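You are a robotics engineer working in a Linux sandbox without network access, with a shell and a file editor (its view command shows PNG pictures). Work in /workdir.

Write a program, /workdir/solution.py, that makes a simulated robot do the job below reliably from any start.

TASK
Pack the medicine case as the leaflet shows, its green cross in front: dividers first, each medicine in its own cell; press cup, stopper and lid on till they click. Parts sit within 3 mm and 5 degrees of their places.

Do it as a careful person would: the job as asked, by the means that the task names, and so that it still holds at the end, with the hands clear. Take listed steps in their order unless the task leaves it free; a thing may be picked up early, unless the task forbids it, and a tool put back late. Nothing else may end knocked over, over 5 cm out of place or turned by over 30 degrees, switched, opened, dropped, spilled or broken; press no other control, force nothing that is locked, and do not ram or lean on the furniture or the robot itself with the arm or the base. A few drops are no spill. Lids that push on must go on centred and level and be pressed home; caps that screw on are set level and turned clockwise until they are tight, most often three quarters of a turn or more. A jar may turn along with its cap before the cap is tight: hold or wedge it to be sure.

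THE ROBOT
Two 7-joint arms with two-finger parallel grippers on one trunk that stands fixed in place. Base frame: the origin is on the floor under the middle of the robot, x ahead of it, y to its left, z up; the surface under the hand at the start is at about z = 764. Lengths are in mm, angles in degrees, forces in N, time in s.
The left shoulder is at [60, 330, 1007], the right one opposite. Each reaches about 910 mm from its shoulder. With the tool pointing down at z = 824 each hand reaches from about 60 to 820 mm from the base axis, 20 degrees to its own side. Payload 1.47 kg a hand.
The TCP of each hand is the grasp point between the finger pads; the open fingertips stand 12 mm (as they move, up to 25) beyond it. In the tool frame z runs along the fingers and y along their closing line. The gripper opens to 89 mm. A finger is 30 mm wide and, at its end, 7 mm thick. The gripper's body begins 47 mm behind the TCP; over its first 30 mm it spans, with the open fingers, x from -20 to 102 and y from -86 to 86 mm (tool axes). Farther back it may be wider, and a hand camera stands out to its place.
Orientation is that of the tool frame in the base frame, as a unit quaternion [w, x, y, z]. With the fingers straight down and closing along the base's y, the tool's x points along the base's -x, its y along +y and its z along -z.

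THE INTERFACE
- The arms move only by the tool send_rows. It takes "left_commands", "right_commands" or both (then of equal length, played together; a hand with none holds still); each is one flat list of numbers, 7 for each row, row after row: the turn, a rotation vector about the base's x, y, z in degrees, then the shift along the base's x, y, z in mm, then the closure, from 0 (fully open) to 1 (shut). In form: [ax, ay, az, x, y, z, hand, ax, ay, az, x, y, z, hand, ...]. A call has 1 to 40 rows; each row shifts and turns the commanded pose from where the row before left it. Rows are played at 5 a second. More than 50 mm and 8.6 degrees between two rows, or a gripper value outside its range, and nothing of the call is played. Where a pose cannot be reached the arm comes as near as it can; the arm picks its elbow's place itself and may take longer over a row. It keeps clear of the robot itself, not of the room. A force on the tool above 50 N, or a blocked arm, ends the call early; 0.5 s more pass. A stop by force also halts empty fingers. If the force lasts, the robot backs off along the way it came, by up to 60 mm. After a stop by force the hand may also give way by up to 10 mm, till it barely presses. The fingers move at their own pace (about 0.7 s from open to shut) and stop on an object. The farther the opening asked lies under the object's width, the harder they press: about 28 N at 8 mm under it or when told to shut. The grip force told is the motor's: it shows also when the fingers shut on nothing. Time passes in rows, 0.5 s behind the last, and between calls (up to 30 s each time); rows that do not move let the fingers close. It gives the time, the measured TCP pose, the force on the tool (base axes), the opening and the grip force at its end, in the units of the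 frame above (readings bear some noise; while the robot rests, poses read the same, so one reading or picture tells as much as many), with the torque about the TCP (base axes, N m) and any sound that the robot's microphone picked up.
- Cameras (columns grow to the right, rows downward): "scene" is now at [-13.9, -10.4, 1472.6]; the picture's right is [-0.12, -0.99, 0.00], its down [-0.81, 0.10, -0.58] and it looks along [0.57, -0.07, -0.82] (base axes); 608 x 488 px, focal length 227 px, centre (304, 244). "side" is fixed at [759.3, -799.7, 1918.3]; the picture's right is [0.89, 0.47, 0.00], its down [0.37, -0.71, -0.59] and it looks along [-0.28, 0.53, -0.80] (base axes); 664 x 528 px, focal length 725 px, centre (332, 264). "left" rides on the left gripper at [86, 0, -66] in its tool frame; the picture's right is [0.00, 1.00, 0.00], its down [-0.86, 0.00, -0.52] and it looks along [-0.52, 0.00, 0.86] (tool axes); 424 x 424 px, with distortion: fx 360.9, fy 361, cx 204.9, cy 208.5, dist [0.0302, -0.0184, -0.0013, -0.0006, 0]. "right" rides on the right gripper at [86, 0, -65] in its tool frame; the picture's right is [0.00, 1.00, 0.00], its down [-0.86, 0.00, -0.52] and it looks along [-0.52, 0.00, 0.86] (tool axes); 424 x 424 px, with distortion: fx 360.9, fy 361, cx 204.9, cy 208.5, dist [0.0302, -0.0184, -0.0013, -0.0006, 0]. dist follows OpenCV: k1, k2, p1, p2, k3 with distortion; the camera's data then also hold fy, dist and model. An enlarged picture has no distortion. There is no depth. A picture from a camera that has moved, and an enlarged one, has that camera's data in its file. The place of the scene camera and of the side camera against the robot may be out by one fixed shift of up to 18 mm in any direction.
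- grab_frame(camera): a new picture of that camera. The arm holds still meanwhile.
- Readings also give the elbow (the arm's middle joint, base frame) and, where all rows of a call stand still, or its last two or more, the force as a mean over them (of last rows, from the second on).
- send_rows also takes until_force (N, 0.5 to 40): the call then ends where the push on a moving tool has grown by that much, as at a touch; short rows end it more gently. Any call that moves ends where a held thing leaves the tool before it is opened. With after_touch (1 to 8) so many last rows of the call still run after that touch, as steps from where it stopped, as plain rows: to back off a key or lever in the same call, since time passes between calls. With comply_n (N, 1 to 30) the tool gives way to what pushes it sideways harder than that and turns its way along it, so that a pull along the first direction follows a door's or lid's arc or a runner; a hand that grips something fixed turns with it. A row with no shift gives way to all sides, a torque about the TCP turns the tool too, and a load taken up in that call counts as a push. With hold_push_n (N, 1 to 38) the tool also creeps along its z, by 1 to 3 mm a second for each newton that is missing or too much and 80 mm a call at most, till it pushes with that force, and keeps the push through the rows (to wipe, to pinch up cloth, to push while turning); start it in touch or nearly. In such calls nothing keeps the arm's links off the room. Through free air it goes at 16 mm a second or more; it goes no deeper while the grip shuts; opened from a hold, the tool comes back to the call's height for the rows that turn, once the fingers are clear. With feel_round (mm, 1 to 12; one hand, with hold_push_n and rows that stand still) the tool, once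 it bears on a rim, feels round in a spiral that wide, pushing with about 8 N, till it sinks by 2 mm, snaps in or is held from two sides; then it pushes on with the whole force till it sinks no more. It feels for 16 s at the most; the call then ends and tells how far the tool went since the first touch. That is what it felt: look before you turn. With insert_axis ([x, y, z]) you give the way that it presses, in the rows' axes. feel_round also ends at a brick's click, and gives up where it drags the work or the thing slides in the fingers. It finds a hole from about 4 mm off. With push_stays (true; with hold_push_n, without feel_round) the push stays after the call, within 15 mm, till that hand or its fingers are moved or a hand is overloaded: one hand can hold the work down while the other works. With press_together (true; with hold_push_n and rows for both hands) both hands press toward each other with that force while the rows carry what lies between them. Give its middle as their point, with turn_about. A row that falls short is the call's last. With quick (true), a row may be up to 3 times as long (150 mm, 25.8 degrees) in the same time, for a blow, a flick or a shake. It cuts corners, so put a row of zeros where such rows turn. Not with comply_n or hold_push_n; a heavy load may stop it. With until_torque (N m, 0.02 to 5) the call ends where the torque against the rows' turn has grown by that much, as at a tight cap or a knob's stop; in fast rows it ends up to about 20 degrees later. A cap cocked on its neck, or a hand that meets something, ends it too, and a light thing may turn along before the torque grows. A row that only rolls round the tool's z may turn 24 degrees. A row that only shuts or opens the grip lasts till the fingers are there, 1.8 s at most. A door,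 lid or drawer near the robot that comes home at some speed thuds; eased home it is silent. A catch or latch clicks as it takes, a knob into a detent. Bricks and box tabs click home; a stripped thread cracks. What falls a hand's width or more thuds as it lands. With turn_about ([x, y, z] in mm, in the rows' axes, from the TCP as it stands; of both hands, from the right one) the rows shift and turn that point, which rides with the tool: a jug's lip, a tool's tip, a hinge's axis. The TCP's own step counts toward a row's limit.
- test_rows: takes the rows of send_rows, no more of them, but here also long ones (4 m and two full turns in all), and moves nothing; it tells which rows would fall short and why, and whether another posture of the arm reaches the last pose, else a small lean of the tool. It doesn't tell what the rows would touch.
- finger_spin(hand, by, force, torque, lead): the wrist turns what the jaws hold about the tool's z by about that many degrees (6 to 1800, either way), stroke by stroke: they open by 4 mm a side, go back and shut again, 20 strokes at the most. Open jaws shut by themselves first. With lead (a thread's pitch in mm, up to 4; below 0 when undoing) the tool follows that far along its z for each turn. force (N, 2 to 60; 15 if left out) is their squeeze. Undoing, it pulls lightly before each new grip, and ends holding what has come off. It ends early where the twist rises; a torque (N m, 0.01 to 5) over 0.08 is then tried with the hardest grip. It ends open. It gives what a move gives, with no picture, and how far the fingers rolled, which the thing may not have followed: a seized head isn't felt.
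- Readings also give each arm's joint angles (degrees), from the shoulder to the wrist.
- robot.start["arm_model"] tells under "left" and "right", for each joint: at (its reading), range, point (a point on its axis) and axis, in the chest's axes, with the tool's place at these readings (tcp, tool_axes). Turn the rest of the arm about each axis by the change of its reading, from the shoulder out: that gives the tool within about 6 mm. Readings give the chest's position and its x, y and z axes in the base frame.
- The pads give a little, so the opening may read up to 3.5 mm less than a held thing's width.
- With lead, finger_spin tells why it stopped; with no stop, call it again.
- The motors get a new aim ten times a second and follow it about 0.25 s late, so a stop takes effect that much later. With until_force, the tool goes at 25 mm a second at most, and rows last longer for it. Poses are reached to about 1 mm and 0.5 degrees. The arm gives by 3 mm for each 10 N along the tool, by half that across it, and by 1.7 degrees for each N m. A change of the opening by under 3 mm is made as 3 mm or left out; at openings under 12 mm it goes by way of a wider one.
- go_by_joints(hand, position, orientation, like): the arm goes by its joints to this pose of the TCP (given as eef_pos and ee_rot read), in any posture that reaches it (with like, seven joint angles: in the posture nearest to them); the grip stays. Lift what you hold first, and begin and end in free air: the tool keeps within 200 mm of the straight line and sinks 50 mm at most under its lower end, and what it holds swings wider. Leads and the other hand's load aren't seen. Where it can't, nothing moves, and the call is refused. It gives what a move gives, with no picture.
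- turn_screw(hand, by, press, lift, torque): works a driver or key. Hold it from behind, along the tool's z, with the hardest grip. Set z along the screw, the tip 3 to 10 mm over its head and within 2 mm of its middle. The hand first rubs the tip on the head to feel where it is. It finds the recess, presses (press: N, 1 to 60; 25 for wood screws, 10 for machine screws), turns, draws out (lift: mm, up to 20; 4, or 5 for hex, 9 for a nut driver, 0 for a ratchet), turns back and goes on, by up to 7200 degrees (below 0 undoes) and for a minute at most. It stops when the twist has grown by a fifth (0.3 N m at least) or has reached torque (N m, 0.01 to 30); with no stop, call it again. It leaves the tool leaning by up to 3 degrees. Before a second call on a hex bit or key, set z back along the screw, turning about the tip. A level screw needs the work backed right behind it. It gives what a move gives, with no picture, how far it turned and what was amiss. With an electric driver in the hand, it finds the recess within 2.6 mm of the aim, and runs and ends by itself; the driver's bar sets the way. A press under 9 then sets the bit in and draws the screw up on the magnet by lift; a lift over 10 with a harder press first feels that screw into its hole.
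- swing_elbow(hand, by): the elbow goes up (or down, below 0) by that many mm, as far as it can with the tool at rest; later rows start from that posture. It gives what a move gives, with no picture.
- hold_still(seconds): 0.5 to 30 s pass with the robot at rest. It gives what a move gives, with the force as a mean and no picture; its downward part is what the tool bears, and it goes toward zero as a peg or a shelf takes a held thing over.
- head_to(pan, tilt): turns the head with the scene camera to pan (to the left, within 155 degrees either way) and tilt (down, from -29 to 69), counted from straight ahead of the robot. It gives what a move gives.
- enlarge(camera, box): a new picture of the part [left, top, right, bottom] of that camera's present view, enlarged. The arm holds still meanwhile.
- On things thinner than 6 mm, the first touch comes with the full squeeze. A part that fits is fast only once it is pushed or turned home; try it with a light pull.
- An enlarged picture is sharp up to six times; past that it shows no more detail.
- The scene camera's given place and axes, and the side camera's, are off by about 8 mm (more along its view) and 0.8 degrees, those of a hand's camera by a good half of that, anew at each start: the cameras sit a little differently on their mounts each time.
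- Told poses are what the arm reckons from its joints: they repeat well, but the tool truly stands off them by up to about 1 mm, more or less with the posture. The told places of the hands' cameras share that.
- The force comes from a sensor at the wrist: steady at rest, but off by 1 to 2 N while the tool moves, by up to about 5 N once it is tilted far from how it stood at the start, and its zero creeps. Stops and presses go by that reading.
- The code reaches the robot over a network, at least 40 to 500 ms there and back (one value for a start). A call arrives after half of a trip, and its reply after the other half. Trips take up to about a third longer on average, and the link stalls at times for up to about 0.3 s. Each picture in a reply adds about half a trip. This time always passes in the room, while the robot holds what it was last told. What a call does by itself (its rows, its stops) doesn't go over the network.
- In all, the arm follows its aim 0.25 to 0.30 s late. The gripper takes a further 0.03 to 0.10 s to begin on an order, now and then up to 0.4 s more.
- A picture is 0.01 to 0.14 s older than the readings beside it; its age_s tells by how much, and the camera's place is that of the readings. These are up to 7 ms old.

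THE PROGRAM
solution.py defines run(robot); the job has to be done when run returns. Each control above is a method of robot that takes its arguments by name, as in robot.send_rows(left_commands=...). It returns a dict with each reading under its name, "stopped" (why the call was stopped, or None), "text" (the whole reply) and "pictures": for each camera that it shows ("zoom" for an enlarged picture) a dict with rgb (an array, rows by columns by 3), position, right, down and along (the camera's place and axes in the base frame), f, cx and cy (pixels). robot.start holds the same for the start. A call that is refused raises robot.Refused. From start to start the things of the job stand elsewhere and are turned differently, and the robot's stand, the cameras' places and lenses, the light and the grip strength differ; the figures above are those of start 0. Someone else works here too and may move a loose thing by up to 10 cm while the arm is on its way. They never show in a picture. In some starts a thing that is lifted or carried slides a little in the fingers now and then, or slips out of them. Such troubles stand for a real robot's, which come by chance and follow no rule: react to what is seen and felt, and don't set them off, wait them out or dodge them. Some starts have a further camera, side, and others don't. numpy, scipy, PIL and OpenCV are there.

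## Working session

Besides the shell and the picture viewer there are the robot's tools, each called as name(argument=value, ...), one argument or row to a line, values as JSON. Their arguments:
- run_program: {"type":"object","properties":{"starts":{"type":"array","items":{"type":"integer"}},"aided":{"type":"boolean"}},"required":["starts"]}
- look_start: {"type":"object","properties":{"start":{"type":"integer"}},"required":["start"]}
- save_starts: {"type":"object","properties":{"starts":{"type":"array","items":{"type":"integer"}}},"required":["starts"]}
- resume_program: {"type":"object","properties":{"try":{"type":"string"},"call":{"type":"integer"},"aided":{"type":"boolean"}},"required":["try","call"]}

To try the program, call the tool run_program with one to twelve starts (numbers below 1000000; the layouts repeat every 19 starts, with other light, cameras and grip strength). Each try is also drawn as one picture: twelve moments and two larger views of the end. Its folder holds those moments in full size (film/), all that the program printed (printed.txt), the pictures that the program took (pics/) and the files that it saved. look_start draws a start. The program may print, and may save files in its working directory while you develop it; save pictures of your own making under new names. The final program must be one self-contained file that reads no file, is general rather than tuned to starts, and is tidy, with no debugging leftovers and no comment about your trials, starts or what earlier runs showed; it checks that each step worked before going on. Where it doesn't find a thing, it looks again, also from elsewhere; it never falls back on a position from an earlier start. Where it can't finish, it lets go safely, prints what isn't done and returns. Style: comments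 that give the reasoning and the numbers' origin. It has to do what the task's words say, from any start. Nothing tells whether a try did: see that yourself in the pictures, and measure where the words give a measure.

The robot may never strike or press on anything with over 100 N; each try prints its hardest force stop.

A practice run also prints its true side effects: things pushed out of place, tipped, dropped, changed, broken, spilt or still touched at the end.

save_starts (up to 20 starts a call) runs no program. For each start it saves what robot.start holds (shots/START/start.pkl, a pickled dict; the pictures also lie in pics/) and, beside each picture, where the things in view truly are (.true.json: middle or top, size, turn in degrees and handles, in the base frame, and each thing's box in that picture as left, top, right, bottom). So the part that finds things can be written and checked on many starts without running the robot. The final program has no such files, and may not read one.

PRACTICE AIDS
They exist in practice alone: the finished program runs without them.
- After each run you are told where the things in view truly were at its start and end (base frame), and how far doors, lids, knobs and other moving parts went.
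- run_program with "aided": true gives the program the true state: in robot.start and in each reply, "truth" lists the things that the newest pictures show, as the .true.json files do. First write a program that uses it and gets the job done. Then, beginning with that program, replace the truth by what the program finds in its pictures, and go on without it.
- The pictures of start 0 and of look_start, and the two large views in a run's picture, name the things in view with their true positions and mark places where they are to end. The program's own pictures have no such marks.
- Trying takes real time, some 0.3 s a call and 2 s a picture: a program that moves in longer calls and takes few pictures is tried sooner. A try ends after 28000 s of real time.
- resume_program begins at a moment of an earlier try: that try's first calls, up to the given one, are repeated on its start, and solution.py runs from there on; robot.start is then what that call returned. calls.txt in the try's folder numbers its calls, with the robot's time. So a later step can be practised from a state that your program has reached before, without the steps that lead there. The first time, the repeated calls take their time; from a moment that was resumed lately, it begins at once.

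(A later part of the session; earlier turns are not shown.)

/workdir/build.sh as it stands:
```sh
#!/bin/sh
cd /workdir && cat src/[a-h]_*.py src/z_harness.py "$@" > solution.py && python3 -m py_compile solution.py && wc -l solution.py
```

```bash
cd /workdir && cat src/h_job.py
```

```text
# ------------------------------------------------------------------------- choosing the grip

HOVER = 45.0                # takes the fingertips clear of any part that they held
APART = 170.0               # from so far back along its tool, a hand comes to the other one

# A tool pose at a part: its cost, the pose, the part's pose (as turned) and the fingers' opening.
Stance = collections.namedtuple("Stance", "cost tool at opening")
# How to move a part: the arm, its hold, its Stance for taking, and where the part is to go.
Plan = collections.namedtuple("Plan", "cost arm hold take goal")


def way_out(tool):
    """Upward, as nearly as the fingers can go without moving sideways against the part."""
    return unit(Z - tool[:3, 1] * tool[2, 1])


def lean_cost(tools):
    """A tool works best pointing down and closing level; past 76 and 46 degrees it is no use."""
    lean = np.degrees(np.arccos(np.clip(-tools[..., 2, 2], -1, 1)))
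    slope = np.degrees(np.arcsin(np.clip(np.abs(tools[..., 2, 1]), 0, 1)))
    return np.where((lean < 76) & (slope < 46), (lean / 22) ** 1.5 + (slope / 10) ** 2, np.inf)


def alike(part, T):
    """The poses that the part's symmetry makes the same as T."""
    if part.kind == "round" and tilt(T) > 0.5:      # so that at one of them the fingers close level
        T = T @ pose(R=turn(Z, heading(T[2, :2])))
    return T @ part.symmetries


def resting(part, R, spot):
    """The part turned by R, with its middle over the spot and its lowest point as high as that."""
    middle = R @ part.shape.middle
    return pose(spot - [middle[0], middle[1], (part.shape.points @ R[2]).min()], R)


class Planner(Workcell):

    def goal(self, part):
        return (self.case @ self.front if part.base is None else part.base.pose) @ part.goal

    def stance(self, arm, part, T, hold, grip, obstacles, bound=np.inf, lift=HOVER):
        """The best Stance, if one costs less than `bound`, to have the part at T in this grip."""
        ats = alike(part, T)
        costs, best = lean_cost(ats @ grip), None
        for k in np.argsort(costs):
            if costs[k] >= bound:
                break
            tool = ats[k] @ grip
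            joints = arm.posture(tool)
            if joints is None:
                continue
            # What has been tried before is less promising than something new.
            cost = costs[k] + arm.strain(tool, joints) + 1.5 * sum(
                np.linalg.norm(difference(tool, earlier)) < 12 for earlier in part.tried)
            above = shifted(tool, way_out(tool) * lift)
            joints_above = arm.posture(above) if cost < bound else None
            if joints_above is None or self.room(arm, above, joints_above, self.fences[arm], 60, 25) < 25:
                continue
            # The fingers open 9 mm a side where they can, else less; while the opening is small,
            # their tips stand lower.
            for extra, penalty in ((18, 0), (9, 1), (5, 2.5)):
                opening, room = min(max(hold.width + extra, 14), FULL_OPENING), 6
                for rise, width in ((0, hold.width), (0, opening), (20, opening), (40, opening)):
                    if room > 1.2 and cost + penalty + 0.5 * (6 - room) < bound:
                        T = shifted(tool, way_out(tool) * rise)
                        room = self.room(arm, T, joints, obstacles, width, room)
                if room > 1.2 and cost + penalty + 0.5 * (6 - room) < bound:
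                    best = Stance(cost + penalty + 0.5 * (6 - room), tool, ats[k], opening)
                    bound = best.cost
        return best

    def plans(self, part, T, goals, arms):
        """For each goal that the part can be brought to from T, the best Plan; None is mid-air."""
        obstacles, ats = self.obstacles(part), alike(part, T)
        ways = [(hold.cost + 3 * (arm is not arms[0]), arm, hold, grip)
                for arm in arms for hold, grip in part.grips]
        floor = np.array([cost + lean_cost(ats @ grip).min() for cost, _, _, grip in ways])

        @functools.lru_cache(maxsize=None)
        def take(k):
            return self.stance(ways[k][1], part, T, *ways[k][2:], obstacles)

        for goal in goals:
            best, bound = None, np.inf
            least = floor + [0 if goal is None else lean_cost(alike(part, goal) @ w[3]).min() for w in ways]
            for k in np.argsort(least):
                if least[k] >= bound:
                    break
                if take(k):
                    cost, arm, hold, grip = ways[k]
                    cost += take(k).cost
                    if goal is not None:
                        put = self.stance(arm, part, goal, hold, grip, obstacles, bound - cost, lift=100)
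                        cost += put.cost if put else np.inf
                    if cost < bound:
                        best, bound = Plan(cost, arm, hold, take(k), goal), cost
            if best:
                yield best

    def free_spots(self, part, near):
        """Points on the board with room round them, the nearest first."""
        things = self.things(part)
        spots = [apply(self.case, [x, y, 0]) for x in range(-70, 190, 35) for y in range(-375, 380, 50)]
        spots = [p for p in spots if clearance(p[None] + Z * 10, things, 150) > part.shape.radius + 15]
        return sorted(spots, key=lambda p: np.linalg.norm(p - near))

    def ways_home(self, part):
        """Plans that bring the part to its place, or else into a better pose for that, best first."""
        near = apply(part.pose, part.shape.middle)
        arms = self.arms_by_distance(near)
        handy = np.array([480, arms[0].side * 230, near[2]])    # where that arm can lean every way
        spots = self.free_spots(part, (near + handy) / 2)[:28:2]
        direct = list(self.plans(part, part.pose, [self.goal(part)], arms))
        yield from (plan for plan in direct if plan.cost < 9 or tilt(part.pose) < 45)
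        if part.kind != "divider":
            for plan in self.plans(part, part.pose, [pose(spot) for spot in spots], arms):
                if any(self.plans(part, plan.goal, [self.goal(part)], arms)):
                    yield plan
        yield from direct
        if part.kind in ("round", "carton") and tilt(part.pose) > 10:
            sides = [turn(Z, yaw) @ turn(axis, 90) for axis in (Y, X) for yaw in range(0, 360, 45)]
            lying = [resting(part, R, spot) for spot in spots[::3] for R in sides]
            for plan in self.plans(part, part.pose, lying, arms):
                spot = np.r_[apply(plan.goal, part.shape.middle)[:2], self.case[2, 3]]
                if any(self.plans(part, plan.goal, [pose(spot)], arms)):
                    yield plan
            handier = [resting(part, part.pose[:3, :3], spot) for spot in self.free_spots(part, handy)[:8]
                       if np.linalg.norm(spot - handy) < np.linalg.norm(near - handy) - 60]
            yield from self.plans(part, part.pose, handier, arms)
        if tilt(part.pose) > 10:
            yield from self.plans(part, part.pose, [None], arms)

    def meeting(self, giver):
        """Where one hand shall offer its part to the other: its pose, and the other's hold and grip."""
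        part, taker, obstacles = giver.held, self.other(giver), self.obstacles()
        hand = [(gripper(round(giver.opening + 18))[1], inverse(giver.in_hand))]
        grips, options = [], []
        for hold, grip in part.grips:
            put = self.stance(taker, part, self.goal(part), hold, grip, obstacles, lift=100)
            grips += [(put.cost + hold.cost, hold, g) for g in part.symmetries @ grip if put and all(
                clearance(apply(g @ pose(-Z * back), gripper(round(width))[2]), hand, 9) > 8
                for back, width in ((0, hold.width + 18), (HOVER, FULL_OPENING)))]
        # Each hand leans in from its own side, above a free spot.
        middle = np.array([450, 0, self.case[2, 3]])
        spots = self.free_spots(part, middle)[:12:4] + [middle]
        for (k, spot), height, yaw, lean, roll in itertools.product(
                enumerate(spots), (130, 200), (-30, 0, 30), (35, 45, 55), range(0, 360, 30)):
            offer = pose(spot + Z * height, pointing_down(taker.side * 90 + yaw, lean) @ turn(Z, roll))
            for cost, hold, grip in grips:
                tool = offer @ giver.in_hand @ grip
                options.append((cost + k + height / 60 + angle_between(tool[:3, 2], giver.side * Y - Z) / 10,
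                                offer, tool, hold, grip))
        for _, offer, tool, hold, grip in sorted(options, key=lambda item: item[0])[:1500]:
            far = tool @ pose(-Z * APART)
            poses = ((giver, offer), (giver, offer @ pose(-Z * APART)), (taker, tool), (taker, far))
            joints = [arm.posture(T) for arm, T in poses]
            if (all(j is not None for j in joints)
                    and all(self.room(arm, T, j, obstacles, enough=25) >= 25 for (arm, T), j in zip(poses, joints))
                    and self.room(taker, far, joints[3], [giver.body(joints[0])], FULL_OPENING, 25) >= 25):
                return offer, hold, grip
        raise Trouble(f"the {part.name} can't be handed over")


# ---------------------------------------------------------------------------------- the job

NEAR_ENOUGH, STRAIGHT_ENOUGH = 2.0, 3.5     # of the 3 mm and 5 degrees; the rest is for measuring
HARDEST_PUSH = 46.5                         # push fits take up to 45 N; at 50 N the robot stops
ROUNDS_A_PART, ROUNDS_IN_ALL = 16, 100      # a slip and standing the part up again take three


class Job(Planner):

    reviewed = False        # whether the medicines have been checked since anything last fell

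    # ---- taking

    def close_on(self, arm, part, hold, stance):
        """Goes in from where the hand hovers and closes the fingers; backs out if that goes wrong."""
        hover = arm.aim
        arm.open_to(stance.opening)
        met = arm.move(stance.tool, step=5, touch=5)
        if not met:
            if hold.bite < 0:
                arm.move(stance.tool @ pose(Z * 6), step=1, touch=2.5)
            arm.open_to(hold.width - hold.squeeze)
        self.note("closed", part, met, arm.opening, float(arm.reading("gripper_force")), difference(arm.pose, stance.tool))
        if met or not arm.grips(hold):
            arm.open_to(stance.opening)
            arm.move(hover, step=15)
            raise Trouble(f"the fingers did not get hold of the {part.name}")
        arm.held, arm.hold, arm.in_hand = part, hold, inverse(arm.aim) @ stance.at

    def take(self, part, plan):
        arm, tool = plan.arm, plan.take.tool
        part.tried.append(tool)
        self.open_wide(arm)
        self.travel(arm, shifted(tool, way_out(tool) * HOVER))
        # A last look from just above: someone may have moved it.
        view, others = self.picture(arm), self.things(part)
        seen = judge(part, fit(part.shape, part.pose, [view], free(3, 0.5, 0, 1), others)[0], [view], others)
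        self.note("hover", part, seen)
        if merit(seen) < 0.55 or gap_between(part, seen.pose, part.pose) > 3:
            raise Trouble(f"the {part.name} is not where it was")
        self.close_on(arm, part, plan.hold, plan.take)
        part.packed = False
        arm.move(shifted(tool, Z * 8), shifted(tool, Z * 16), shifted(tool, Z * HOVER), step=15)

    def hand_over(self, giver):
        """Passes the held part to the other hand, and returns that arm."""
        part, taker = giver.held, self.other(giver)
        offer, hold, grip = self.meeting(giver)
        self.travel(giver, offer)
        self.open_wide(taker)
        self.travel(taker, offer @ giver.in_hand @ grip @ pose(-Z * APART), may_park=False)
        far = taker.aim
        try:
            self.measure_held(giver, self.both_views(giver, zoom=1))
            at = giver.pose @ giver.in_hand
            taker.move(at @ grip @ pose(-Z * HOVER), step=20)
            at = fit(part.shape, at, [self.picture(taker)], free(1.5, 1.5, 0.5, 0.5), self.things())[0]
            self.close_on(taker, part, hold, Stance(0, at @ grip, at, hold.width + 18))
        except Trouble:
            taker.move(far, step=20)
            raise
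        giver.held = None
        giver.open_to(giver.hold.width + 18)
        giver.move(giver.aim @ pose(-Z * 20), giver.aim @ pose(-Z * APART), step=20)
        self.travel(giver, self.parked(giver), may_park=False)
        return taker

    # ---- placing

    def watch(self, arm, goal):
        """Brings the other hand's camera to see the held part from the side; returns its zoom."""
        part, tool = arm.held, goal @ inverse(arm.in_hand)
        points = np.vstack([apply(shifted(goal, Z * z), part.shape.surface[::7]) for z in (part.entry, 80)])
        screens = self.things() + [(gripper(round(arm.opening))[1], shifted(tool, Z * 80))]

        def cost(sight):    # a view along that of the holding hand, or edge on, adds nothing
            return (max(0, 60 - angle_between(sight, tool[:3, :3] @ CAMERA_ALONG)) / 9
                    + (part.kind == "divider") * 12 * max(0, 0.45 - abs(sight @ goal[:3, 0])))

        self.open_wide(self.other(arm))
        for distance in (420, 520):
            try:
                self.face(self.other(arm), points, distance, 52, cost, screens, may_park=False)
                return 0.55 * distance / (part.shape.radius + 45)
            except Trouble:
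                pass
        return None

    def both_views(self, arm, zoom):
        return [self.picture(arm)] + ([self.picture(self.other(arm), zoom)] if zoom else [])

    def measure_held(self, arm, views):
        """Finds how the part sits in the fingers now. Between the pads it can slide and swing."""
        part, tool, others = arm.held, arm.pose, self.things()
        freedom = np.kron(np.eye(2), tool[:3, :3]) * [4, 1.2, 4, 1, 5, 1]

        def fitted(in_hand):
            return judge(part, fit(part.shape, tool @ in_hand, views, freedom, others)[0], views, others)

        best = fitted(arm.in_hand)
        slid = difference(inverse(tool) @ best.pose, arm.in_hand)
        if best.edges < 0.5 or np.abs(slid).max() > 2.5:
            pivot = pose(apply(arm.in_hand, arm.hold.point))
            for x, z, swing in itertools.product((-6, 0, 6), (0, 7), (-24, -12, 0, 12, 24)):
                start = nudged(pivot, np.array([x, 0, z, 0, swing, 0])) @ inverse(pivot) @ arm.in_hand
                best = max(best, fitted(start), key=merit)
        self.note("held", part, best, difference(inverse(tool) @ best.pose, arm.in_hand))
        if merit(best) < 0.55 or not arm.grips(arm.hold):
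            raise Trouble(f"the {part.name} is not to be seen in the fingers")
        arm.in_hand = inverse(tool) @ best.pose

    def line_up(self, arm, zoom, put, turned):
        """The tool's pose that sets the held part down truly; `turned` is None for a free spot.

        What the part goes onto is refitted in the same views, so that the arms' errors cancel.
        """
< truncated lines 283-292 >
...f.goal(part) @ turned @ inverse(arm.in_hand)

    def slide_down(self, arm, tool, enough):
        """Lowers the held part by feel, till it is less than `enough` above `tool` or gets no farther.

        Where it rubs on its guides, the hand gives way to their push and goes on. Returns the
        height that is left.
        """
        unloaded, left, touch = arm.force, np.inf, 4
        while True:
            arm.move(*[shifted(tool, Z * z) for z in range(5, -6, -1) if z < left], step=2.5, touch=touch)
            before, left, touch = left, arm.pose[2, 3] - tool[2, 3], 7
            self.note("down", arm.held, left, arm.force - unloaded, difference(arm.pose, tool))
            if left < enough or before - left < 0.7:
                return left
            aside = arm.pose[:3, 3] - tool[:3, 3] + np.clip(0.25 * (arm.force - unloaded), -1, 1)
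            tool = shifted(tool, aside * [1, 1, 0])

    def put(self, arm, goal, for_good):
        """Carries the held part over the goal, lines it up by sight, and sets it down by feel."""
        part = arm.held
        put = self.stance(arm, part, goal, arm.hold, inverse(arm.in_hand), self.obstacles(), lift=100)
        if put is None:
            raise Trouble(f"the {part.name} can't be set down the way it is held")
        turned, entry = (inverse(goal) @ put.at, part.entry + 4) if for_good else (None, 8)
        high = next((z for z in range(30, 100, 10) if clearance(
            apply(shifted(put.at, Z * z), part.shape.surface), self.obstacles(), 20) >= 20), 100)
        self.travel(arm, shifted(put.tool, Z * high))
        part.tried.append(put.tool)
        zoom = self.watch(arm, put.at)
        tool = self.line_up(arm, zoom, put, turned)
        joints = arm.posture(tool, margin=0.3)
        if joints is None or self.room(arm, tool, joints, self.obstacles(), put.opening) < 0.3:
            raise Trouble(f"the {part.name} has slid too far in the fingers")
        if arm.move(shifted(tool, Z * high), shifted(tool, Z * entry), step=5, touch=4):
            arm.move(shifted(tool, Z * high), step=15)
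            raise Trouble(f"the {part.name} met something on its way down")
        sounds, is_divider = len(self.link.sounds), part.kind == "divider"
        for dither in (0 * X, X, -X, Y, -Y):
            tool = shifted(self.line_up(arm, zoom, put, turned), 0.7 * dither)
            arm.move(shifted(tool, Z * entry))
            unloaded = arm.force[2]
            # A stop within 5 mm is the floor or the seat. A divider that is well into its slots
            # finds the rest of the way once it is let go.
            if self.slide_down(arm, tool, 2.5 if is_divider else 5) < (22 if is_divider else 5):
                break
            arm.move(shifted(arm.aim, Z * (tool[2, 3] + entry - arm.aim[2, 3])), step=10)
        else:
            arm.move(shifted(tool, Z * high), step=15)
            raise Trouble(f"the {part.name} does not go in")
        if part.clicks and for_good:    # under a harder push it would slide between the pads
            most = 0.9 * arm.reading("gripper_force")
            part.clicked = self.press(arm, unloaded, most, tool[2, 3] - 3, sounds)
        part.pose = tool @ arm.in_hand
        self.let_go(arm, put.opening)
        if for_good:
            self.open_wide(arm)
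            self.inspect([self.joined(part)], self.both_views(arm, zoom))

    def let_go(self, arm, opening):
        arm.held.last_seen = apply(arm.held.pose, arm.held.shape.middle)
        arm.held = None
        arm.open_to(opening)
        arm.move(shifted(arm.aim, way_out(arm.aim) * HOVER), step=10)

    # ---- pressing home

    def press(self, arm, unloaded, most, lowest, sounds):
        """Pushes down harder and harder, up to `most` N or down to `lowest`; True once it clicks.

        Under the push the arm gives by 0.3 to 1 mm a newton, and not only upward: left alone it
        would drag the part sideways. So each step allows for what the arm gave at the last.
        """
        at, push = arm.aim, 0.0
        for _ in range(14):
            if len(self.link.sounds) > sounds or push > most - 1 or at[2, 3] < lowest:
                break
            given = difference(arm.pose, arm.aim)
            if push < 3:
                aim = shifted(arm.aim, -Z * 2.5)
            else:
                aim = nudged(at, -given * min(2 * push, push + 8, most) / push)
            arm.move(aim, aim, step=2)
            at, push = pose([*at[:2, 3], arm.pose[2, 3]], at[:3, :3]), arm.force[2] - unloaded
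            self.note("press", None, round(push, 1), round(at[2, 3] - lowest - 4, 1), difference(arm.pose, at), arm.force[:2], self.link.sounds[sounds:])
        arm.move(at, step=3)
        return any("thud" not in sound for sound in self.link.sounds[sounds:])

    def poke(self, part, points, rise):
        """Brings shut fingertips `rise` over the first of the points; there has to be room for them
        at each. Returns the arm and its pose with the tips at that point."""
        for arm in self.arms_by_distance(points[0]):
            turns = [pointing_down(yaw) for yaw in range(0, 360, 45)]
            for R in sorted(turns, key=lambda R: np.linalg.norm(turn_vector(R @ arm.aim[:3, :3].T))):
                tools = [pose(point + Z * fingertip(0), R) for point in points]
                postures = [arm.posture(T, margin=0.6) for T in tools + [shifted(tools[0], Z * rise)]]
                if all(joints is not None for joints in postures) and all(
                        self.room(arm, T, joints, self.obstacles(part), 1) > 2
                        for T, joints in zip(tools, postures)):
                    self.travel(arm, shifted(tools[0], Z * rise))
                    arm.open_to(0)
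                    return arm, tools[0]
        raise Trouble(f"the fingertips can't get at the {part.name}")

    def press_with_fingertips(self, part):
        arm, tool = self.poke(part, [apply(part.pose, Z * part.shape.points[:, 2].max())], 25)
        unloaded, sounds = arm.force[2], len(self.link.sounds)
        if arm.move(shifted(tool, Z * -10), step=2, touch=4):
            part.clicked = self.press(arm, unloaded, HARDEST_PUSH, tool[2, 3] - 8, sounds)
        part.pressed = True
        arm.move(shifted(tool, Z * 25), step=10)
        self.joined(part)

    # ---- checking

    def is_home(self, part, slack=0.0):
        """Whether the part is at its place, or no more than `slack` above it."""
        goal = self.goal(part)
        off = apply(part.pose, part.shape.middle) - apply(goal, part.shape.middle)
        self.note("off", part, off, turn_between(part, part.pose, goal))
        # What sits in slots or has clicked on is held true, and only has to be at the right one.
        # The rest is judged less strictly with each try, as each brings the risk of a slip.
        near = 4.5 if part.kind == "divider" or part.clicks else min(NEAR_ENOUGH + 0.1 * len(part.tried), 2.7)
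        return (np.linalg.norm(off[:2]) < near and -4 < off[2] < 2.8 + slack
                and turn_between(part, part.pose, goal) < STRAIGHT_ENOUGH + slack)

    @staticmethod
    def joined(part):
        """The part, or once it has clicked onto a bottle, that bottle with it."""
        if part.clicked and part.base:
            part.base.join(part)
            return part.base
        return part

    def settle(self, part):
        """Notes whether the part, as just measured, is packed."""
        part.packed = self.is_home(part) and (part.clicked or not part.clicks)

    def inspect(self, parts, views):
        """Checks parts that should be at their places; what isn't surely so gets a closer look."""
        self.follow_case(views)
        for part in parts:
            seen = best_fit(part, [part.pose], views, self.things(part))
            self.note("inspect", part, seen)
            part.packed = False
            if convincing(seen):
                part.pose = seen.pose
                self.settle(part)

    # ---- trouble

    def set_aside(self, arm):
        """Sets the held part down by feel, as it is held: on a free spot if there is a way to one."""
        part = arm.held
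        R = (arm.aim @ arm.in_hand)[:3, :3]
        for spot in self.free_spots(part, arm.aim[:3, 3])[:8]:
            above = resting(part, R, spot + Z * 40) @ inverse(arm.in_hand)
            joints = arm.posture(above)
            if joints is not None and self.room(arm, above, joints, self.obstacles()) >= CLEAR:
                with contextlib.suppress(Trouble):
                    self.travel(arm, above)
                    break
        lowest = apply(arm.aim @ arm.in_hand, part.shape.points)[:, 2].min()
        arm.move(shifted(arm.aim, Z * (self.table - 6 - lowest)), step=3, touch=4)
        part.pose = arm.pose @ arm.in_hand
        self.let_go(arm, arm.hold.width + 12)

    def recover(self):
        """Frees the hands after trouble. What has slipped out is looked for under the hand."""
        for arm in self.arms:
            if arm.held and arm.grips(arm.hold):
                with contextlib.suppress(Trouble):
                    self.set_aside(arm)
            if arm.held:
                part, arm.held = arm.held, None
                part.hunches = [T for T in (part.pose, self.goal(part))
                                if np.linalg.norm((T - arm.pose)[:2, 3]) < 100]
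                part.pose, part.last_seen = None, apply(arm.pose @ arm.in_hand, part.shape.middle)
                part.fell, self.reviewed = True, False
                arm.open_to(arm.hold.width + 12)
                with contextlib.suppress(Trouble):
                    arm.move(shifted(arm.aim, Z * HOVER), step=15)

    def drag(self, part):
        """Draws a fallen divider out into the open, with the fingertips on its face."""
        points, others = apply(part.pose, part.shape.surface), self.things(part)
        middle, rise = points.mean(0), np.ptp(points[:, 2]) / 2
        touching = min(clearance(points + Z, others, 3), 1) - 2
        for spot in self.free_spots(part, middle)[:25]:
            shifts = np.linspace(0, (spot - middle) * [1, 1, 0], 15)
            if all(clearance(points + Z + shift, others, 3) > touching for shift in shifts):
                with contextlib.suppress(Trouble):
                    arm, tool = self.poke(part, middle + Z * max(rise, 5) + shifts[::2], 45)
                    break
        else:
            raise Trouble(f"there is no way to take the {part.name}")
        part.pose, part.last_seen = None, middle + shifts[-1]
        if arm.move(shifted(tool, Z * (-2 * rise - 10)), step=3, touch=3):
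            arm.move(shifted(arm.aim, shifts[-1]), step=5, hold_push_n=4.0)
            arm.aim = arm.pose
        arm.move(shifted(arm.aim, Z * 70), step=15)

    def make_room(self, part):
        """Gets the nearest part away from one that the fingers can't get at."""
        def gap(other):
            return clearance(apply(other.pose, other.shape.surface), [part.thing], 60)

        near = [p for p in self.parts if p is not part and p.pose is not None and gap(p) < 60]
        if part.kind == "divider":
            for other in near:      # the short ones are alike, so another of them may go first
                if other.shape is part.shape and not other.packed and tilt(other.pose) < 10:
                    return self.advance(other)
            if not self.in_case(part.last_seen):
                return self.drag(part)
        for other in sorted((p for p in near if p.kind != "divider"), key=gap)[:3]:
            self.locate(other)
            spots = [pose(spot) for spot in self.free_spots(other, other.last_seen)
                     if np.linalg.norm(spot - part.last_seen) > 150]
            for plan in self.plans(other, other.pose, spots[:14], self.arms_by_distance(other.last_seen)):
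                self.take(other, plan)
                return self.put(plan.arm, plan.goal, for_good=False)
        raise Trouble(f"there is no way to take the {part.name}")

    # ---- the steps

    def advance(self, part):
        """Measures the part and does the next thing that it needs."""
        self.locate(part)
        self.settle(part)
        if part.packed:
            return
        if part.clicks and not part.pressed and self.is_home(part, slack=5):
            return self.press_with_fingertips(part)
        part.clicked = part.pressed = False
        plan = next(self.ways_home(part), None)
        if plan is None:
            return self.make_room(part)
        goal = self.goal(part)
        for_good = plan.goal is None or np.allclose(plan.goal, goal)
        self.note("plan", part, plan.arm.name, round(plan.cost, 1), plan.hold.width, for_good, plan.goal is None,
                  round(angle_between(plan.take.tool[:3, 2], -Z)))
        self.take(part, plan)
        if plan.goal is None:
            self.put(self.hand_over(plan.arm), goal, for_good)
        else:
            self.put(plan.arm, plan.goal, for_good)

    def review(self):
        """Later work may have shifted the medicines, and the lid will hide them: checks them all."""
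        medicines = [p for p in self.parts if p.kind != "divider" and not p.clicks]
        lid = self.parts[-1]
        if lid.fell:
            self.locate(lid)
        if not lid.fell or clearance(apply(lid.pose, LID.surface), [(CASE, self.case)], 9) > 5:
            views = self.look_round(apply(self.case, CASE.points + Z * 30), 340, 3, (), zoom=1.25)
            self.inspect(medicines, views)
        self.reviewed = True

    def pack(self):
        """Works on the first part that isn't packed, round after round, until none is left."""
        self.get_ready()
        self.survey()
        part, rounds = None, 0
        for _ in range(ROUNDS_IN_ALL):
            waiting = [p for p in self.parts if not p.packed]
            if not waiting:
                return
            # A part that has had to make room for another goes back in after that one.
            if part is not waiting[0] and (part not in waiting or part.kind == "lid"):
                part, rounds = waiting[0], 0
            rounds += 1
            if rounds > ROUNDS_A_PART:
                break
            try:
                if part.kind == "lid" and not self.reviewed:
                    self.review()
                else:
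                    self.advance(part)
            except Trouble as trouble:
                print(f"{part.name}: {trouble}")
                self.recover()
        raise Trouble(f"the {part.name} could not be packed")

    def stand_clear(self):
        self.recover()
        for arm in self.arms:
            with contextlib.suppress(Trouble):
                self.travel(arm, self.parked(arm))


def run(robot):
    job = Job(robot)
    try:
        job.pack()
        print("The case is packed and shut.")
    except Trouble as trouble:
        print(f"Stopped: {trouble}. Not done:", ", ".join(p.name for p in job.parts if not p.packed))
    if job.case is not None:
        job.stand_clear()
```

```bash
cd /workdir && cat src/z_harness.py src/z_chaos.py off.py t41.py t41b.py t20.py ed.py
```

```text
# ---- development harness: records every call for offline replay
import pickle as _pickle, time as _time, traceback as _tb
np.set_printoptions(precision=1, suppress=True, linewidth=200)
_run = run
_LIMIT = [2100]
_LOG = open('log.txt', 'w')
class _Rec:
    def __init__(s, robot):
        s.r = robot; s.Refused = robot.Refused; s.start = robot.start; s.log = []; s.tag = ''; s.snaps = []; s.now = 0
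    def __getattr__(s, name):
        def f(**kw):
            t0 = _time.time()
            if s.log and s.now > _LIMIT[0]: raise RuntimeError('time limit')
            try: rep = getattr(s.r, name)(**kw)
            except s.Refused as e:
                s.log.append(dict(call=name, kw=kw, refused=str(e), tag=s.tag)); print('  [c%d refused] %s' % (len(s.log), str(e)[:150]), file=_LOG); raise
            s.now = rep.get('t', s.now)
            keep = dict(rep); keep.pop('text', None)
            keep['pictures'] = {c: dict(p, rgb=cv2.imencode('.png', p['rgb'], [cv2.IMWRITE_PNG_COMPRESSION, 1])[1]) for c, p in rep.get('pictures', {}).items()}
            s.log.append(dict(call=name, kw=kw, reply=keep, tag=s.tag, wall=_time.time() - t0))
            if rep.get('stopped') and 'as much as' not in rep['stopped']: print('  [c%d stopped] %s' % (len(s.log), rep['stopped'][:90]), file=_LOG)
            if rep.get('heard'): print('  [c%d heard] %s' % (len(s.log), rep['heard']), file=_LOG)
            return rep
        return f
def _fmt(x):
    if isinstance(x, Sighting): return 'at %s tilt %.1f e%.2f c%.2f s%.1f' % (x.pose[:3, 3], tilt(x.pose), x.edges, x.colour, x.seen)
    if isinstance(x, float): return '%.1f' % x
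    return str(x)
def _note(self, what, part, *more):
    rec = self.link.robot; rec.tag = what + ' ' + (part.name if part else '')
    print('c%d t%.0f %s %s' % (len(rec.log), self.link.readings['t'], rec.tag, ' '.join(map(_fmt, more))), file=_LOG, flush=True)
    rec.snaps.append(dict(i=len(rec.log), tag=rec.tag, case=self.case, front=self.front, furniture=[([q.points for q in s.solids], T) for s, T in self.furniture], more={p.name: (p.sure, list(p.hunches), list(p.tried), p.fell, p.pressed) for p in self.parts},
        parts={p.name: (p.pose, p.packed, p.clicked, p.last_seen, list(p.ruled_out)) for p in self.parts},
        arms=[(a.camera.seat, a.camera.offset, a.camera.white, a.aim, a.asked, a.held and a.held.name, a.hold and tuple(a.hold), a.in_hand) for a in self.arms]))
Workcell.note = _note
_print = print
def print(*a, **k):
    _print(*a, **k)
    if 'file' not in k: _print('>>', *a, file=_LOG, flush=True)
def run(robot):
    rec = _Rec(robot); t0 = _time.time()
    try: _run(rec)
    except Exception: print(_tb.format_exc()[-900:])
    finally:
        _pickle.dump(dict(start=rec.start, log=rec.log, snaps=rec.snaps), open('rec.pkl', 'wb'))
        print('wall %.0f s, cpu %.0f s, %d calls, %d pictures' % (_time.time() - t0, _time.process_time(), len(rec.log), sum(len(e.get('reply', {}).get('pictures', {})) for e in rec.log)))
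        _LOG.close()

# ---- development: drops things on purpose, to practise the recovery
import random as _random
_CHAOS = dict(rate=0.0, only=None)
_jobs = []
_init = Workcell.__init__
def _new_init(self, robot): _init(self, robot); _jobs.append(self)
Workcell.__init__ = _new_init
_rng = _random.Random()
_take = Job.take
def _new_take(self, part, plan):
    _take(self, part, plan)
    if not hasattr(self, 'dropped'): self.dropped = collections.Counter(); _rng.seed(str(self.link.robot.start['left_eef_pos']) + str(_CHAOS.get('seed')))
    self.doom = None
    rate = _CHAOS.get(part.kind, _CHAOS['rate'])
    if _rng.random() < rate and self.dropped[part] < 1 and sum(self.dropped.values()) < _CHAOS.get('most', 3):
        self.doom = _rng.choice([0, _rng.random(), _rng.random(), _rng.random()]); self.dropped[part] += 1
Job.take = _new_take
_travel = Workcell.travel
def _new_travel(self, arm, goal, may_park=True):
    u = getattr(self, 'doom', None)
    if arm.held and u is not None:
        self.doom = None
        if u > 0:
            p = arm.aim[:3, 3] + (goal[:3, 3] - arm.aim[:3, 3]) * min(1, u * 1.15); R = turn(difference(goal, arm.aim)[3:], min(1, u * 1.15)) @ arm.aim[:3, :3]
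            for z in range(0, 120, 15):
                T = pose(p + Z * z, R); j = arm.posture(T, margin=0)
                if j is not None and self.room(arm, T, j, self.obstacles()) >= 15:
                    _travel(self, arm, T, may_park); break
        asked = arm.asked; arm.asked = arm.hold.width + 8
        try: arm.move(arm.aim, arm.aim, arm.aim)
        except Trouble: pass
        arm.open_to(asked)
        self.note('CHAOS', arm.held, u, apply(inverse(self.case), arm.pose[:3, 3]))
        raise Trouble('dropped on purpose')
    return _travel(self, arm, goal, may_park)
Workcell.travel = _new_travel
# offline: a Job without a robot
exec(open('/workdir/dv.py').read())
import json
class NoRobot:
    Refused=KeyError
def blank(k):
    r=NoRobot(); r.start=pickle.load(open(f'/workdir/shots/{k}/start.pkl','rb')); J=Job(r); J.front=np.eye(4)
    T={}; shorts={}
    for f in glob.glob(f'/workdir/shots/{k}/**/*.true.json',recursive=True):
        j=json.load(open(f)); j=j['things'] if isinstance(j,dict) and 'things' in j else j
        for t in j:
            T[t['name']]=t
    K=np.array(T['long divider']['centre'])-[105,290,17]; J.case=pose(K); J.T=T
    J.furniture=[(LEAFLET,pose(K+[360,0,-8]))]
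    for p in J.parts:
        if 'short' in p.name: p.pose=pose(K+[-60+45*(int(p.name[-1])-1),210,0])
        elif p.name=='lid': p.pose=pose(K+[155,0,0])
        elif TN[p.name] in T:
            t=T[TN[p.name]]; R=turn(Z,t['yaw']+90)
            if t.get('tilt',0)>60: R=turn(Z,t['yaw'])@turn(Y,90)
            p.pose=pose(np.array(t['centre'])-R@p.shape.middle,R)
        if p.pose is not None: p.last_seen=apply(p.pose,p.shape.middle)
    for a in J.arms:
        a.aim=J.parked(a); J.link.readings[a.name+'_joint angles']=a.posture(a.aim)
    return J
def fill(J,name):
    for p in J.parts:
        if p.name==name: return p
        p.pose=J.goal(p); p.packed=True
def show(J,p,pl):
    if pl is None: return 'NONE'
    kind='hand over' if pl.goal is None else 'direct' if np.allclose(pl.goal,J.goal(p)) else 'stand' if tilt(pl.goal)<5 else 'lay'
    return '%s %s cost %.1f w%.0f z%.0f lean %.0f'%(kind,pl.arm.name,pl.cost,pl.hold.width,pl.hold.point[2],angle_between(pl.take.tool[:3,2],-Z))
def at_snap(run,i,s=None):
    """the Job as it was at the last note before call i, with new code"""
    d=load(run) if isinstance(run,str) else run; r=NoRobot(); r.start=d['start']; J=Job(r); s=s or [s for s in d['snaps'] if s['i']<=i][-1]
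    J.case,J.front=s['case'],s['front']; J.furniture=[(LEAFLET if k==0 else Shape(*map(Solid,pts)),T) for k,(pts,T) in enumerate(s['furniture']) if k==0 or isinstance(pts,list)]
    P={p.name:p for p in J.parts}
    for n in ('stopper','cup'):
        if s['parts'][n][1]: P[n].base.join(P[n])
    for n,v in s['parts'].items(): P[n].pose,P[n].packed,P[n].clicked,P[n].last_seen,P[n].ruled_out=v
    for n,v in s.get('more',{}).items(): P[n].sure,P[n].hunches,P[n].tried,P[n].fell,P[n].pressed=v
    if 'more' not in s:
        K=[q for q in d['snaps'] if q['tag'].startswith('stock')][0]['case']
        J.furniture+=[(rack(14.5,140),K@pose([105,290,0]))]+[(rack(22.5,80),K@pose([x,210,0])) for x in (-60,-15,30)]
    for a,v in zip(J.arms,s['arms']):
        a.camera.seat,a.camera.offset,a.camera.white,a.aim,a.asked,h,hold,a.in_hand=v; a.held=P.get(h); a.hold=hold and Hold(*hold)
    for e in d['log'][:i]: J.link.readings.update(e.get('reply',{}))
    J.P=P; J.d=d; J.pics=[e for e in pics(d) if e['cam']!='scene']; return J
def view_of(J,e):
    g=[]
    for a in J.arms:
        n=a.name; w,x,y,z=e['read'][n+'_ee_rot']; g.append((gripper(round(e['read'][n+'_gripper_width']))[n!=e['cam']],a.camera.offset@pose(e['read'][n+'_eef_pos'],Rotation.from_quat([x,y,z,w]).as_matrix())))
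    return View(e['pic'],J.arms[e['cam']=='right'].camera,g)
def last_views(J,i,n=2): return [view_of(J,e) for e in [e for e in J.pics if e['i']<=i][-n:]]

def true_of(J,part,i,near=None,n=2):
    E=[e for e in J.pics if e['i']<=i][-n:]
    C=[t for e in E for t in e['truth'] or [] if t['name']==TN.get(part.name,'short divider')]
    return min(C,key=lambda t:np.linalg.norm(np.array(t['centre'])-near)) if C and near is not None else (C[-1] if C else None)
# re-runs every measurement of some runs with the present code
exec(open('off.py').read())
np.set_printoptions(precision=1,suppress=True,linewidth=200)
out=[]
for run in sorted(glob.glob('runs/%s*'%sys.argv[1]))[int(sys.argv[2])::2]:
    d=load(run); count=collections.Counter()
    for s in d['snaps']:
        if not s['tag'].startswith('measure'): continue
        name=s['tag'][8:]; count[name]+=1
        if count[name]>3: continue
        J=at_snap(d,s['i'],s); p=J.P[name]; V=last_views(J,s['i'],2); prior=p.pose
        if 'more' not in s: p.fell=count[name]>1 and any(e.get('reply',{}).get('stopped') and 'left the tool' in e['reply']['stopped'] for e in d['log'][:s['i']])
        p.sure=0; J.look_round=lambda *a,**k:V; J.take_stock=lambda *a,**k:None; notes=[]; J.note=lambda *a:notes.append(a)
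        t0=time.time(); ok=J.measure(p); best=notes[0][2]
        t=true_of(J,p,s['i'],apply(best.pose,p.shape.middle))
        T=p.pose if ok else best.pose
        err=None if t is None else apply(T,p.shape.middle)-t['centre']
        out.append(dict(run=run[-2:],i=s['i'],name=name,ok=ok,e=best.edges,c=best.colour,err=err,tilt=tilt(T),tt=t and t['tilt'],sure=p.sure,dt=time.time()-t0,fell=p.fell,joined=len(p.holds)==1 and p.kind=='round'))
pickle.dump(out,open('t41_%s.pkl'%sys.argv[2],'wb'))
import pickle,numpy as np
np.set_printoptions(precision=1,suppress=True,linewidth=200)
O=pickle.load(open('t41_0.pkl','rb'))+pickle.load(open('t41_1.pkl','rb'))
print(len(O),'max time %.0f'%max(o['dt'] for o in O))
good=lambda o:o['err'] is not None and np.abs(o['err'][:2]).max()<2.6 and abs(o['err'][2])<(3.5 if not o['joined'] else 8) and abs(o['tilt']-o['tt'])<6
for o in O:
    if not(o['ok'] and good(o)): print(o['run'],o['i'],o['name'],o['ok'],'e%.2f c%.2f'%(o['e'],o['c']),o['err'],'tilt %.0f'%o['tilt'],o['tt'],'sure %.2f'%o['sure'],'fell'*o['fell'])
for n in sorted({o['name'] for o in O}):
    G=[o for o in O if o['name']==n and o['ok'] and good(o)]
    if G: print('%-16s n=%2d e min %.2f c min %.2f sure'%(n,len(G),min(o['e'] for o in G),min(o['c'] for o in G)),np.round(np.percentile([o['sure'] for o in G],[0,25,50]),2).tolist(),'sd',np.std([o['err'] for o in G],axis=0))
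exec(open('off.py').read())
for k in range(19):
    J=blank(k); out=[]
    for p in J.parts:
        if p.pose is None: out.append(p.name+' ?'); p.pose=J.goal(p); continue
        t0=time.time(); pl=next(J.ways_home(p),None); dt=time.time()-t0
        if pl is None or pl.cost>5 or dt>3 or not np.allclose(pl.goal,J.goal(p)): out.append('%s: %s %.0fs'%(p.name,show(J,p,pl),dt))
        p.pose=J.goal(p); p.packed=True
    print(k,' | '.join(out),flush=True)
def sub(f,a,b):
    f='/workdir/src/'+f; s=open(f).read(); assert s.count(a)==1,(f,a[:70],s.count(a)); open(f,'w').write(s.replace(a,b))
def between(f,a,b,new):
    "replaces from the start of a up to the start of b (None: the end)"
    f='/workdir/src/'+f; s=open(f).read(); assert s.count(a)==1,(f,a,s.count(a)); i=s.index(a); j=len(s) if b is None else s.index(b,i+1); open(f,'w').write(s[:i]+new+s[j:])
```

```bash
cd /workdir && sed -n 276,296p src/h_job.py && ./build.sh && export OMP_NUM_THREADS=1 && (timeout 550 python3 t20.py > v/t20.txt 2>&1 &) ; cd /workdir; (OMP_NUM_THREADS=1 nohup sh -c 'python3 t41.py 015 0; python3 t41.py 015 1' > v/t41.txt 2>&1 &); sleep 100; cat v/t20.txt
```

```text
        arm.in_hand = inverse(tool) @ best.pose

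    def line_up(self, arm, zoom, put, turned):
        """The tool's pose that sets the held part down truly; `turned` is None for a free spot.

        What the part goes onto is refitted in the same views, so that the arms' errors cancel.
        """
        part, views = arm.held, self.both_views(arm, zoom)
        if turned is not None:
            self.follow_case(views, [(part.shape, arm.pose @ arm.in_hand)])
        self.measure_held(arm, views)
        if turned is None:
            return put.at @ inverse(arm.in_hand)
        if part.base:
            others = self.things(part.base) + [(part.shape, arm.pose @ arm.in_hand)]
            part.base.pose = fit(*part.base.thing, views, free(2, 0.3, 0, 0), others)[0]
        return self.goal(part) @ turned @ inverse(arm.in_hand)

    def slide_down(self, arm, tool, enough):
        """Lowers the held part by feel, till it is less than `enough` above `tool` or gets no farther.

2163 solution.py
0 tablet tube: lay right cost 10.0 w36 z49 lean 15 11s | lotion: stand right cost 14.0 w40 z41 lean 20 4s
1 
2 
3 cup: direct right cost 5.1 w30 z14 lean 20 1s
4 
5 lotion: stand right cost 8.6 w40 z41 lean 30 2s
6 lotion: stand right cost 11.4 w40 z41 lean 30 3s
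7 
8 
9 syrup: stand right cost 8.8 w40 z40 lean 40 2s
10 eye drops: stand right cost 10.0 w35 z34 lean 30 1s
11 
12 cup: direct right cost 15.1 w30 z18 lean 60 3s
13 
```

```bash
cd /workdir && echo "_LIMIT[0]=330" > v/lim.py && ./build.sh v/lim.py && cat v/t20.txt | tail -6; cat t33.py
```

```text
2164 solution.py
10 eye drops: stand right cost 10.0 w35 z34 lean 30 1s
11 
12 cup: direct right cost 15.1 w30 z18 lean 60 3s
13 
14 eye drops: stand right cost 10.3 w35 z34 lean 20 4s
15 cup: direct right cost 6.6 w30 z18 lean 30 1s
import pickle,glob,sys,numpy as np
from scipy.spatial.transform import Rotation as R
np.set_printoptions(precision=1,suppress=True,linewidth=200)
d=pickle.load(open(glob.glob('runs/%s*'%sys.argv[1])[0]+'/rec.pkl','rb')); L=d['log']; arm=sys.argv[2]
aim=np.array(d['start'][arm+'_eef_pos'],float)
for i,e in enumerate(L,1):
    r=e.get('reply',{}); k=e['kw']
    if arm+'_eef_pos' not in r: continue
    p=np.array(r[arm+'_eef_pos']); rows=k.get(arm+'_commands')
    if rows: aim=aim+np.array(rows).reshape(-1,7)[:,3:6].sum(0)
    mine=rows or k.get('hand')==arm
    if mine and int(sys.argv[3])<=i<int(sys.argv[4]): print(i,e['call'][:6],len(rows)//7 if rows else '',k.get('until_force',''),np.array(rows).reshape(-1,7)[:,3:6].sum(0) if rows else '','dev',p-aim,'F',np.array(r[arm+'_wrist_force']),'w',r[arm+'_gripper_width'],(r.get('stopped') or '')[:20])
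    if mine and (r.get('stopped') or e['call']=='go_by_joints' or any('out of reach' in q for q in r)): aim=p
```

run_program(
  starts=[57],
  aided=true,
)

```text
start 57: the program ran to its end; ended at 332 s after 182 calls; force stops 0; side effects: md plasters is still touched; picture: runs/016_start57/film.png
truly, at the start (base frame, mm): long divider middle [535.0, 300.0, 789.0], turned -90.0 degrees; short divider middle [370.0, 220.0, 789.0], turned -90.0 degrees; short divider middle [415.0, 220.0, 789.0], turned -90.0 degrees; short divider middle [460.0, 220.0, 789.0], turned -90.0 degrees; cough syrup bottle middle [435.0, -334.0, 809.0], turned 59.0 degrees; gauze roll middle [329.0, -218.0, 803.0], turned 16.0 degrees; tablet tube middle [270.0, -287.0, 782.0], turned -90.0 degrees; plaster carton middle [398.0, -154.0, 804.0], turned -71.0 degrees; eye drop bottle middle [339.0, -108.0, 805.0], turned -80.0 degrees; saline carton middle [503.0, -386.0, 804.0], turned -167.0 degrees; lotion bottle middle [363.0, -475.0, 784.0], turned 180.0 degrees; balm jar middle [429.0, -223.0, 802.0], turned -107.0 degrees; dosing cup middle [736.0, -257.0, 774.0], turned 136.0 degrees; tube stopper middle [552.0, -282.0, 782.0], turned 141.0 degrees; case lid middle [585.0, 10.0, 814.0], turned -90.0 degrees; medicine case middle [430.0, 10.0, 792.0], turned -90.0 degrees
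truly, at the end (base frame, mm): long divider middle [430.0, 10.0, 793.0], turned -90.0 degrees; short divider middle [430.0, 60.0, 793.0], turned -180.0 degrees; short divider middle [431.0, -41.0, 793.0], turned -180.0 degrees; short divider middle [431.0, 10.0, 793.0], turned -179.0 degrees; cough syrup bottle middle [435.0, -334.0, 809.0], turned 59.0 degrees; gauze roll middle [329.0, -218.0, 803.0], turned 16.0 degrees; tablet tube middle [270.0, -287.0, 782.0], turned -90.0 degrees; plaster carton middle [458.0, -64.0, 848.0], turned -89.0 degrees; eye drop bottle middle [339.0, -108.0, 805.0], turned -80.0 degrees; saline carton middle [503.0, -386.0, 804.0], turned -167.0 degrees; lotion bottle middle [363.0, -475.0, 784.0], turned 180.0 degrees; balm jar middle [429.0, -223.0, 802.0], turned -107.0 degrees; dosing cup middle [736.0, -257.0, 774.0], turned 136.0 degrees; tube stopper middle [552.0, -282.0, 782.0], turned 141.0 degrees; case lid middle [585.0, 10.0, 814.0], turned -90.0 degrees; medicine case middle [430.0, 10.0, 792.0], turned -90.0 degrees
ution.py", line 1860, in put
    if self.slide_down(arm, tool, 2.5 if is_divider else 5) < (22 if is_divider else 5):
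       ~~~~~~~~~~~~~~~^^^^^^^^^^^^^^^^^^^^^^^^^^^^^^^^^^^^^
  File "solution.py", line 1826, in slide_down
    arm.move(*[shifted(tool, Z * z) for z in range(5, -6, -1) if z < left], step=2.5, touch=touch)
    ~~~~~~~~^^^^^^^^^^^^^^^^^^^^^^^^^^^^^^^^^^^^^^^^^^^^^^^^^^^^^^^^^^^^^^^^^^^^^^^^^^^^^^^^^^^^^^
  File "solution.py", line 710, in move
    if why := self.ended_early(self.link.call("send_rows", **options)):
                               ~~~~~~~~~~~~~~^^^^^^^^^^^^^^^^^^^^^^^^
  File "solution.py", line 567, in call
    reply = getattr(self.robot, control)(**arguments)
  File "solution.py", line 2129, in f
    if s.log and s.now > _LIMIT[0]: raise RuntimeError('time limit')
                                    ^^^^^^^^^^^^^^^^^^^^^^^^^^^^^^^^
RuntimeError: time limit

wall 672 s, cpu 68 s, 182 calls, 62 pictures
```

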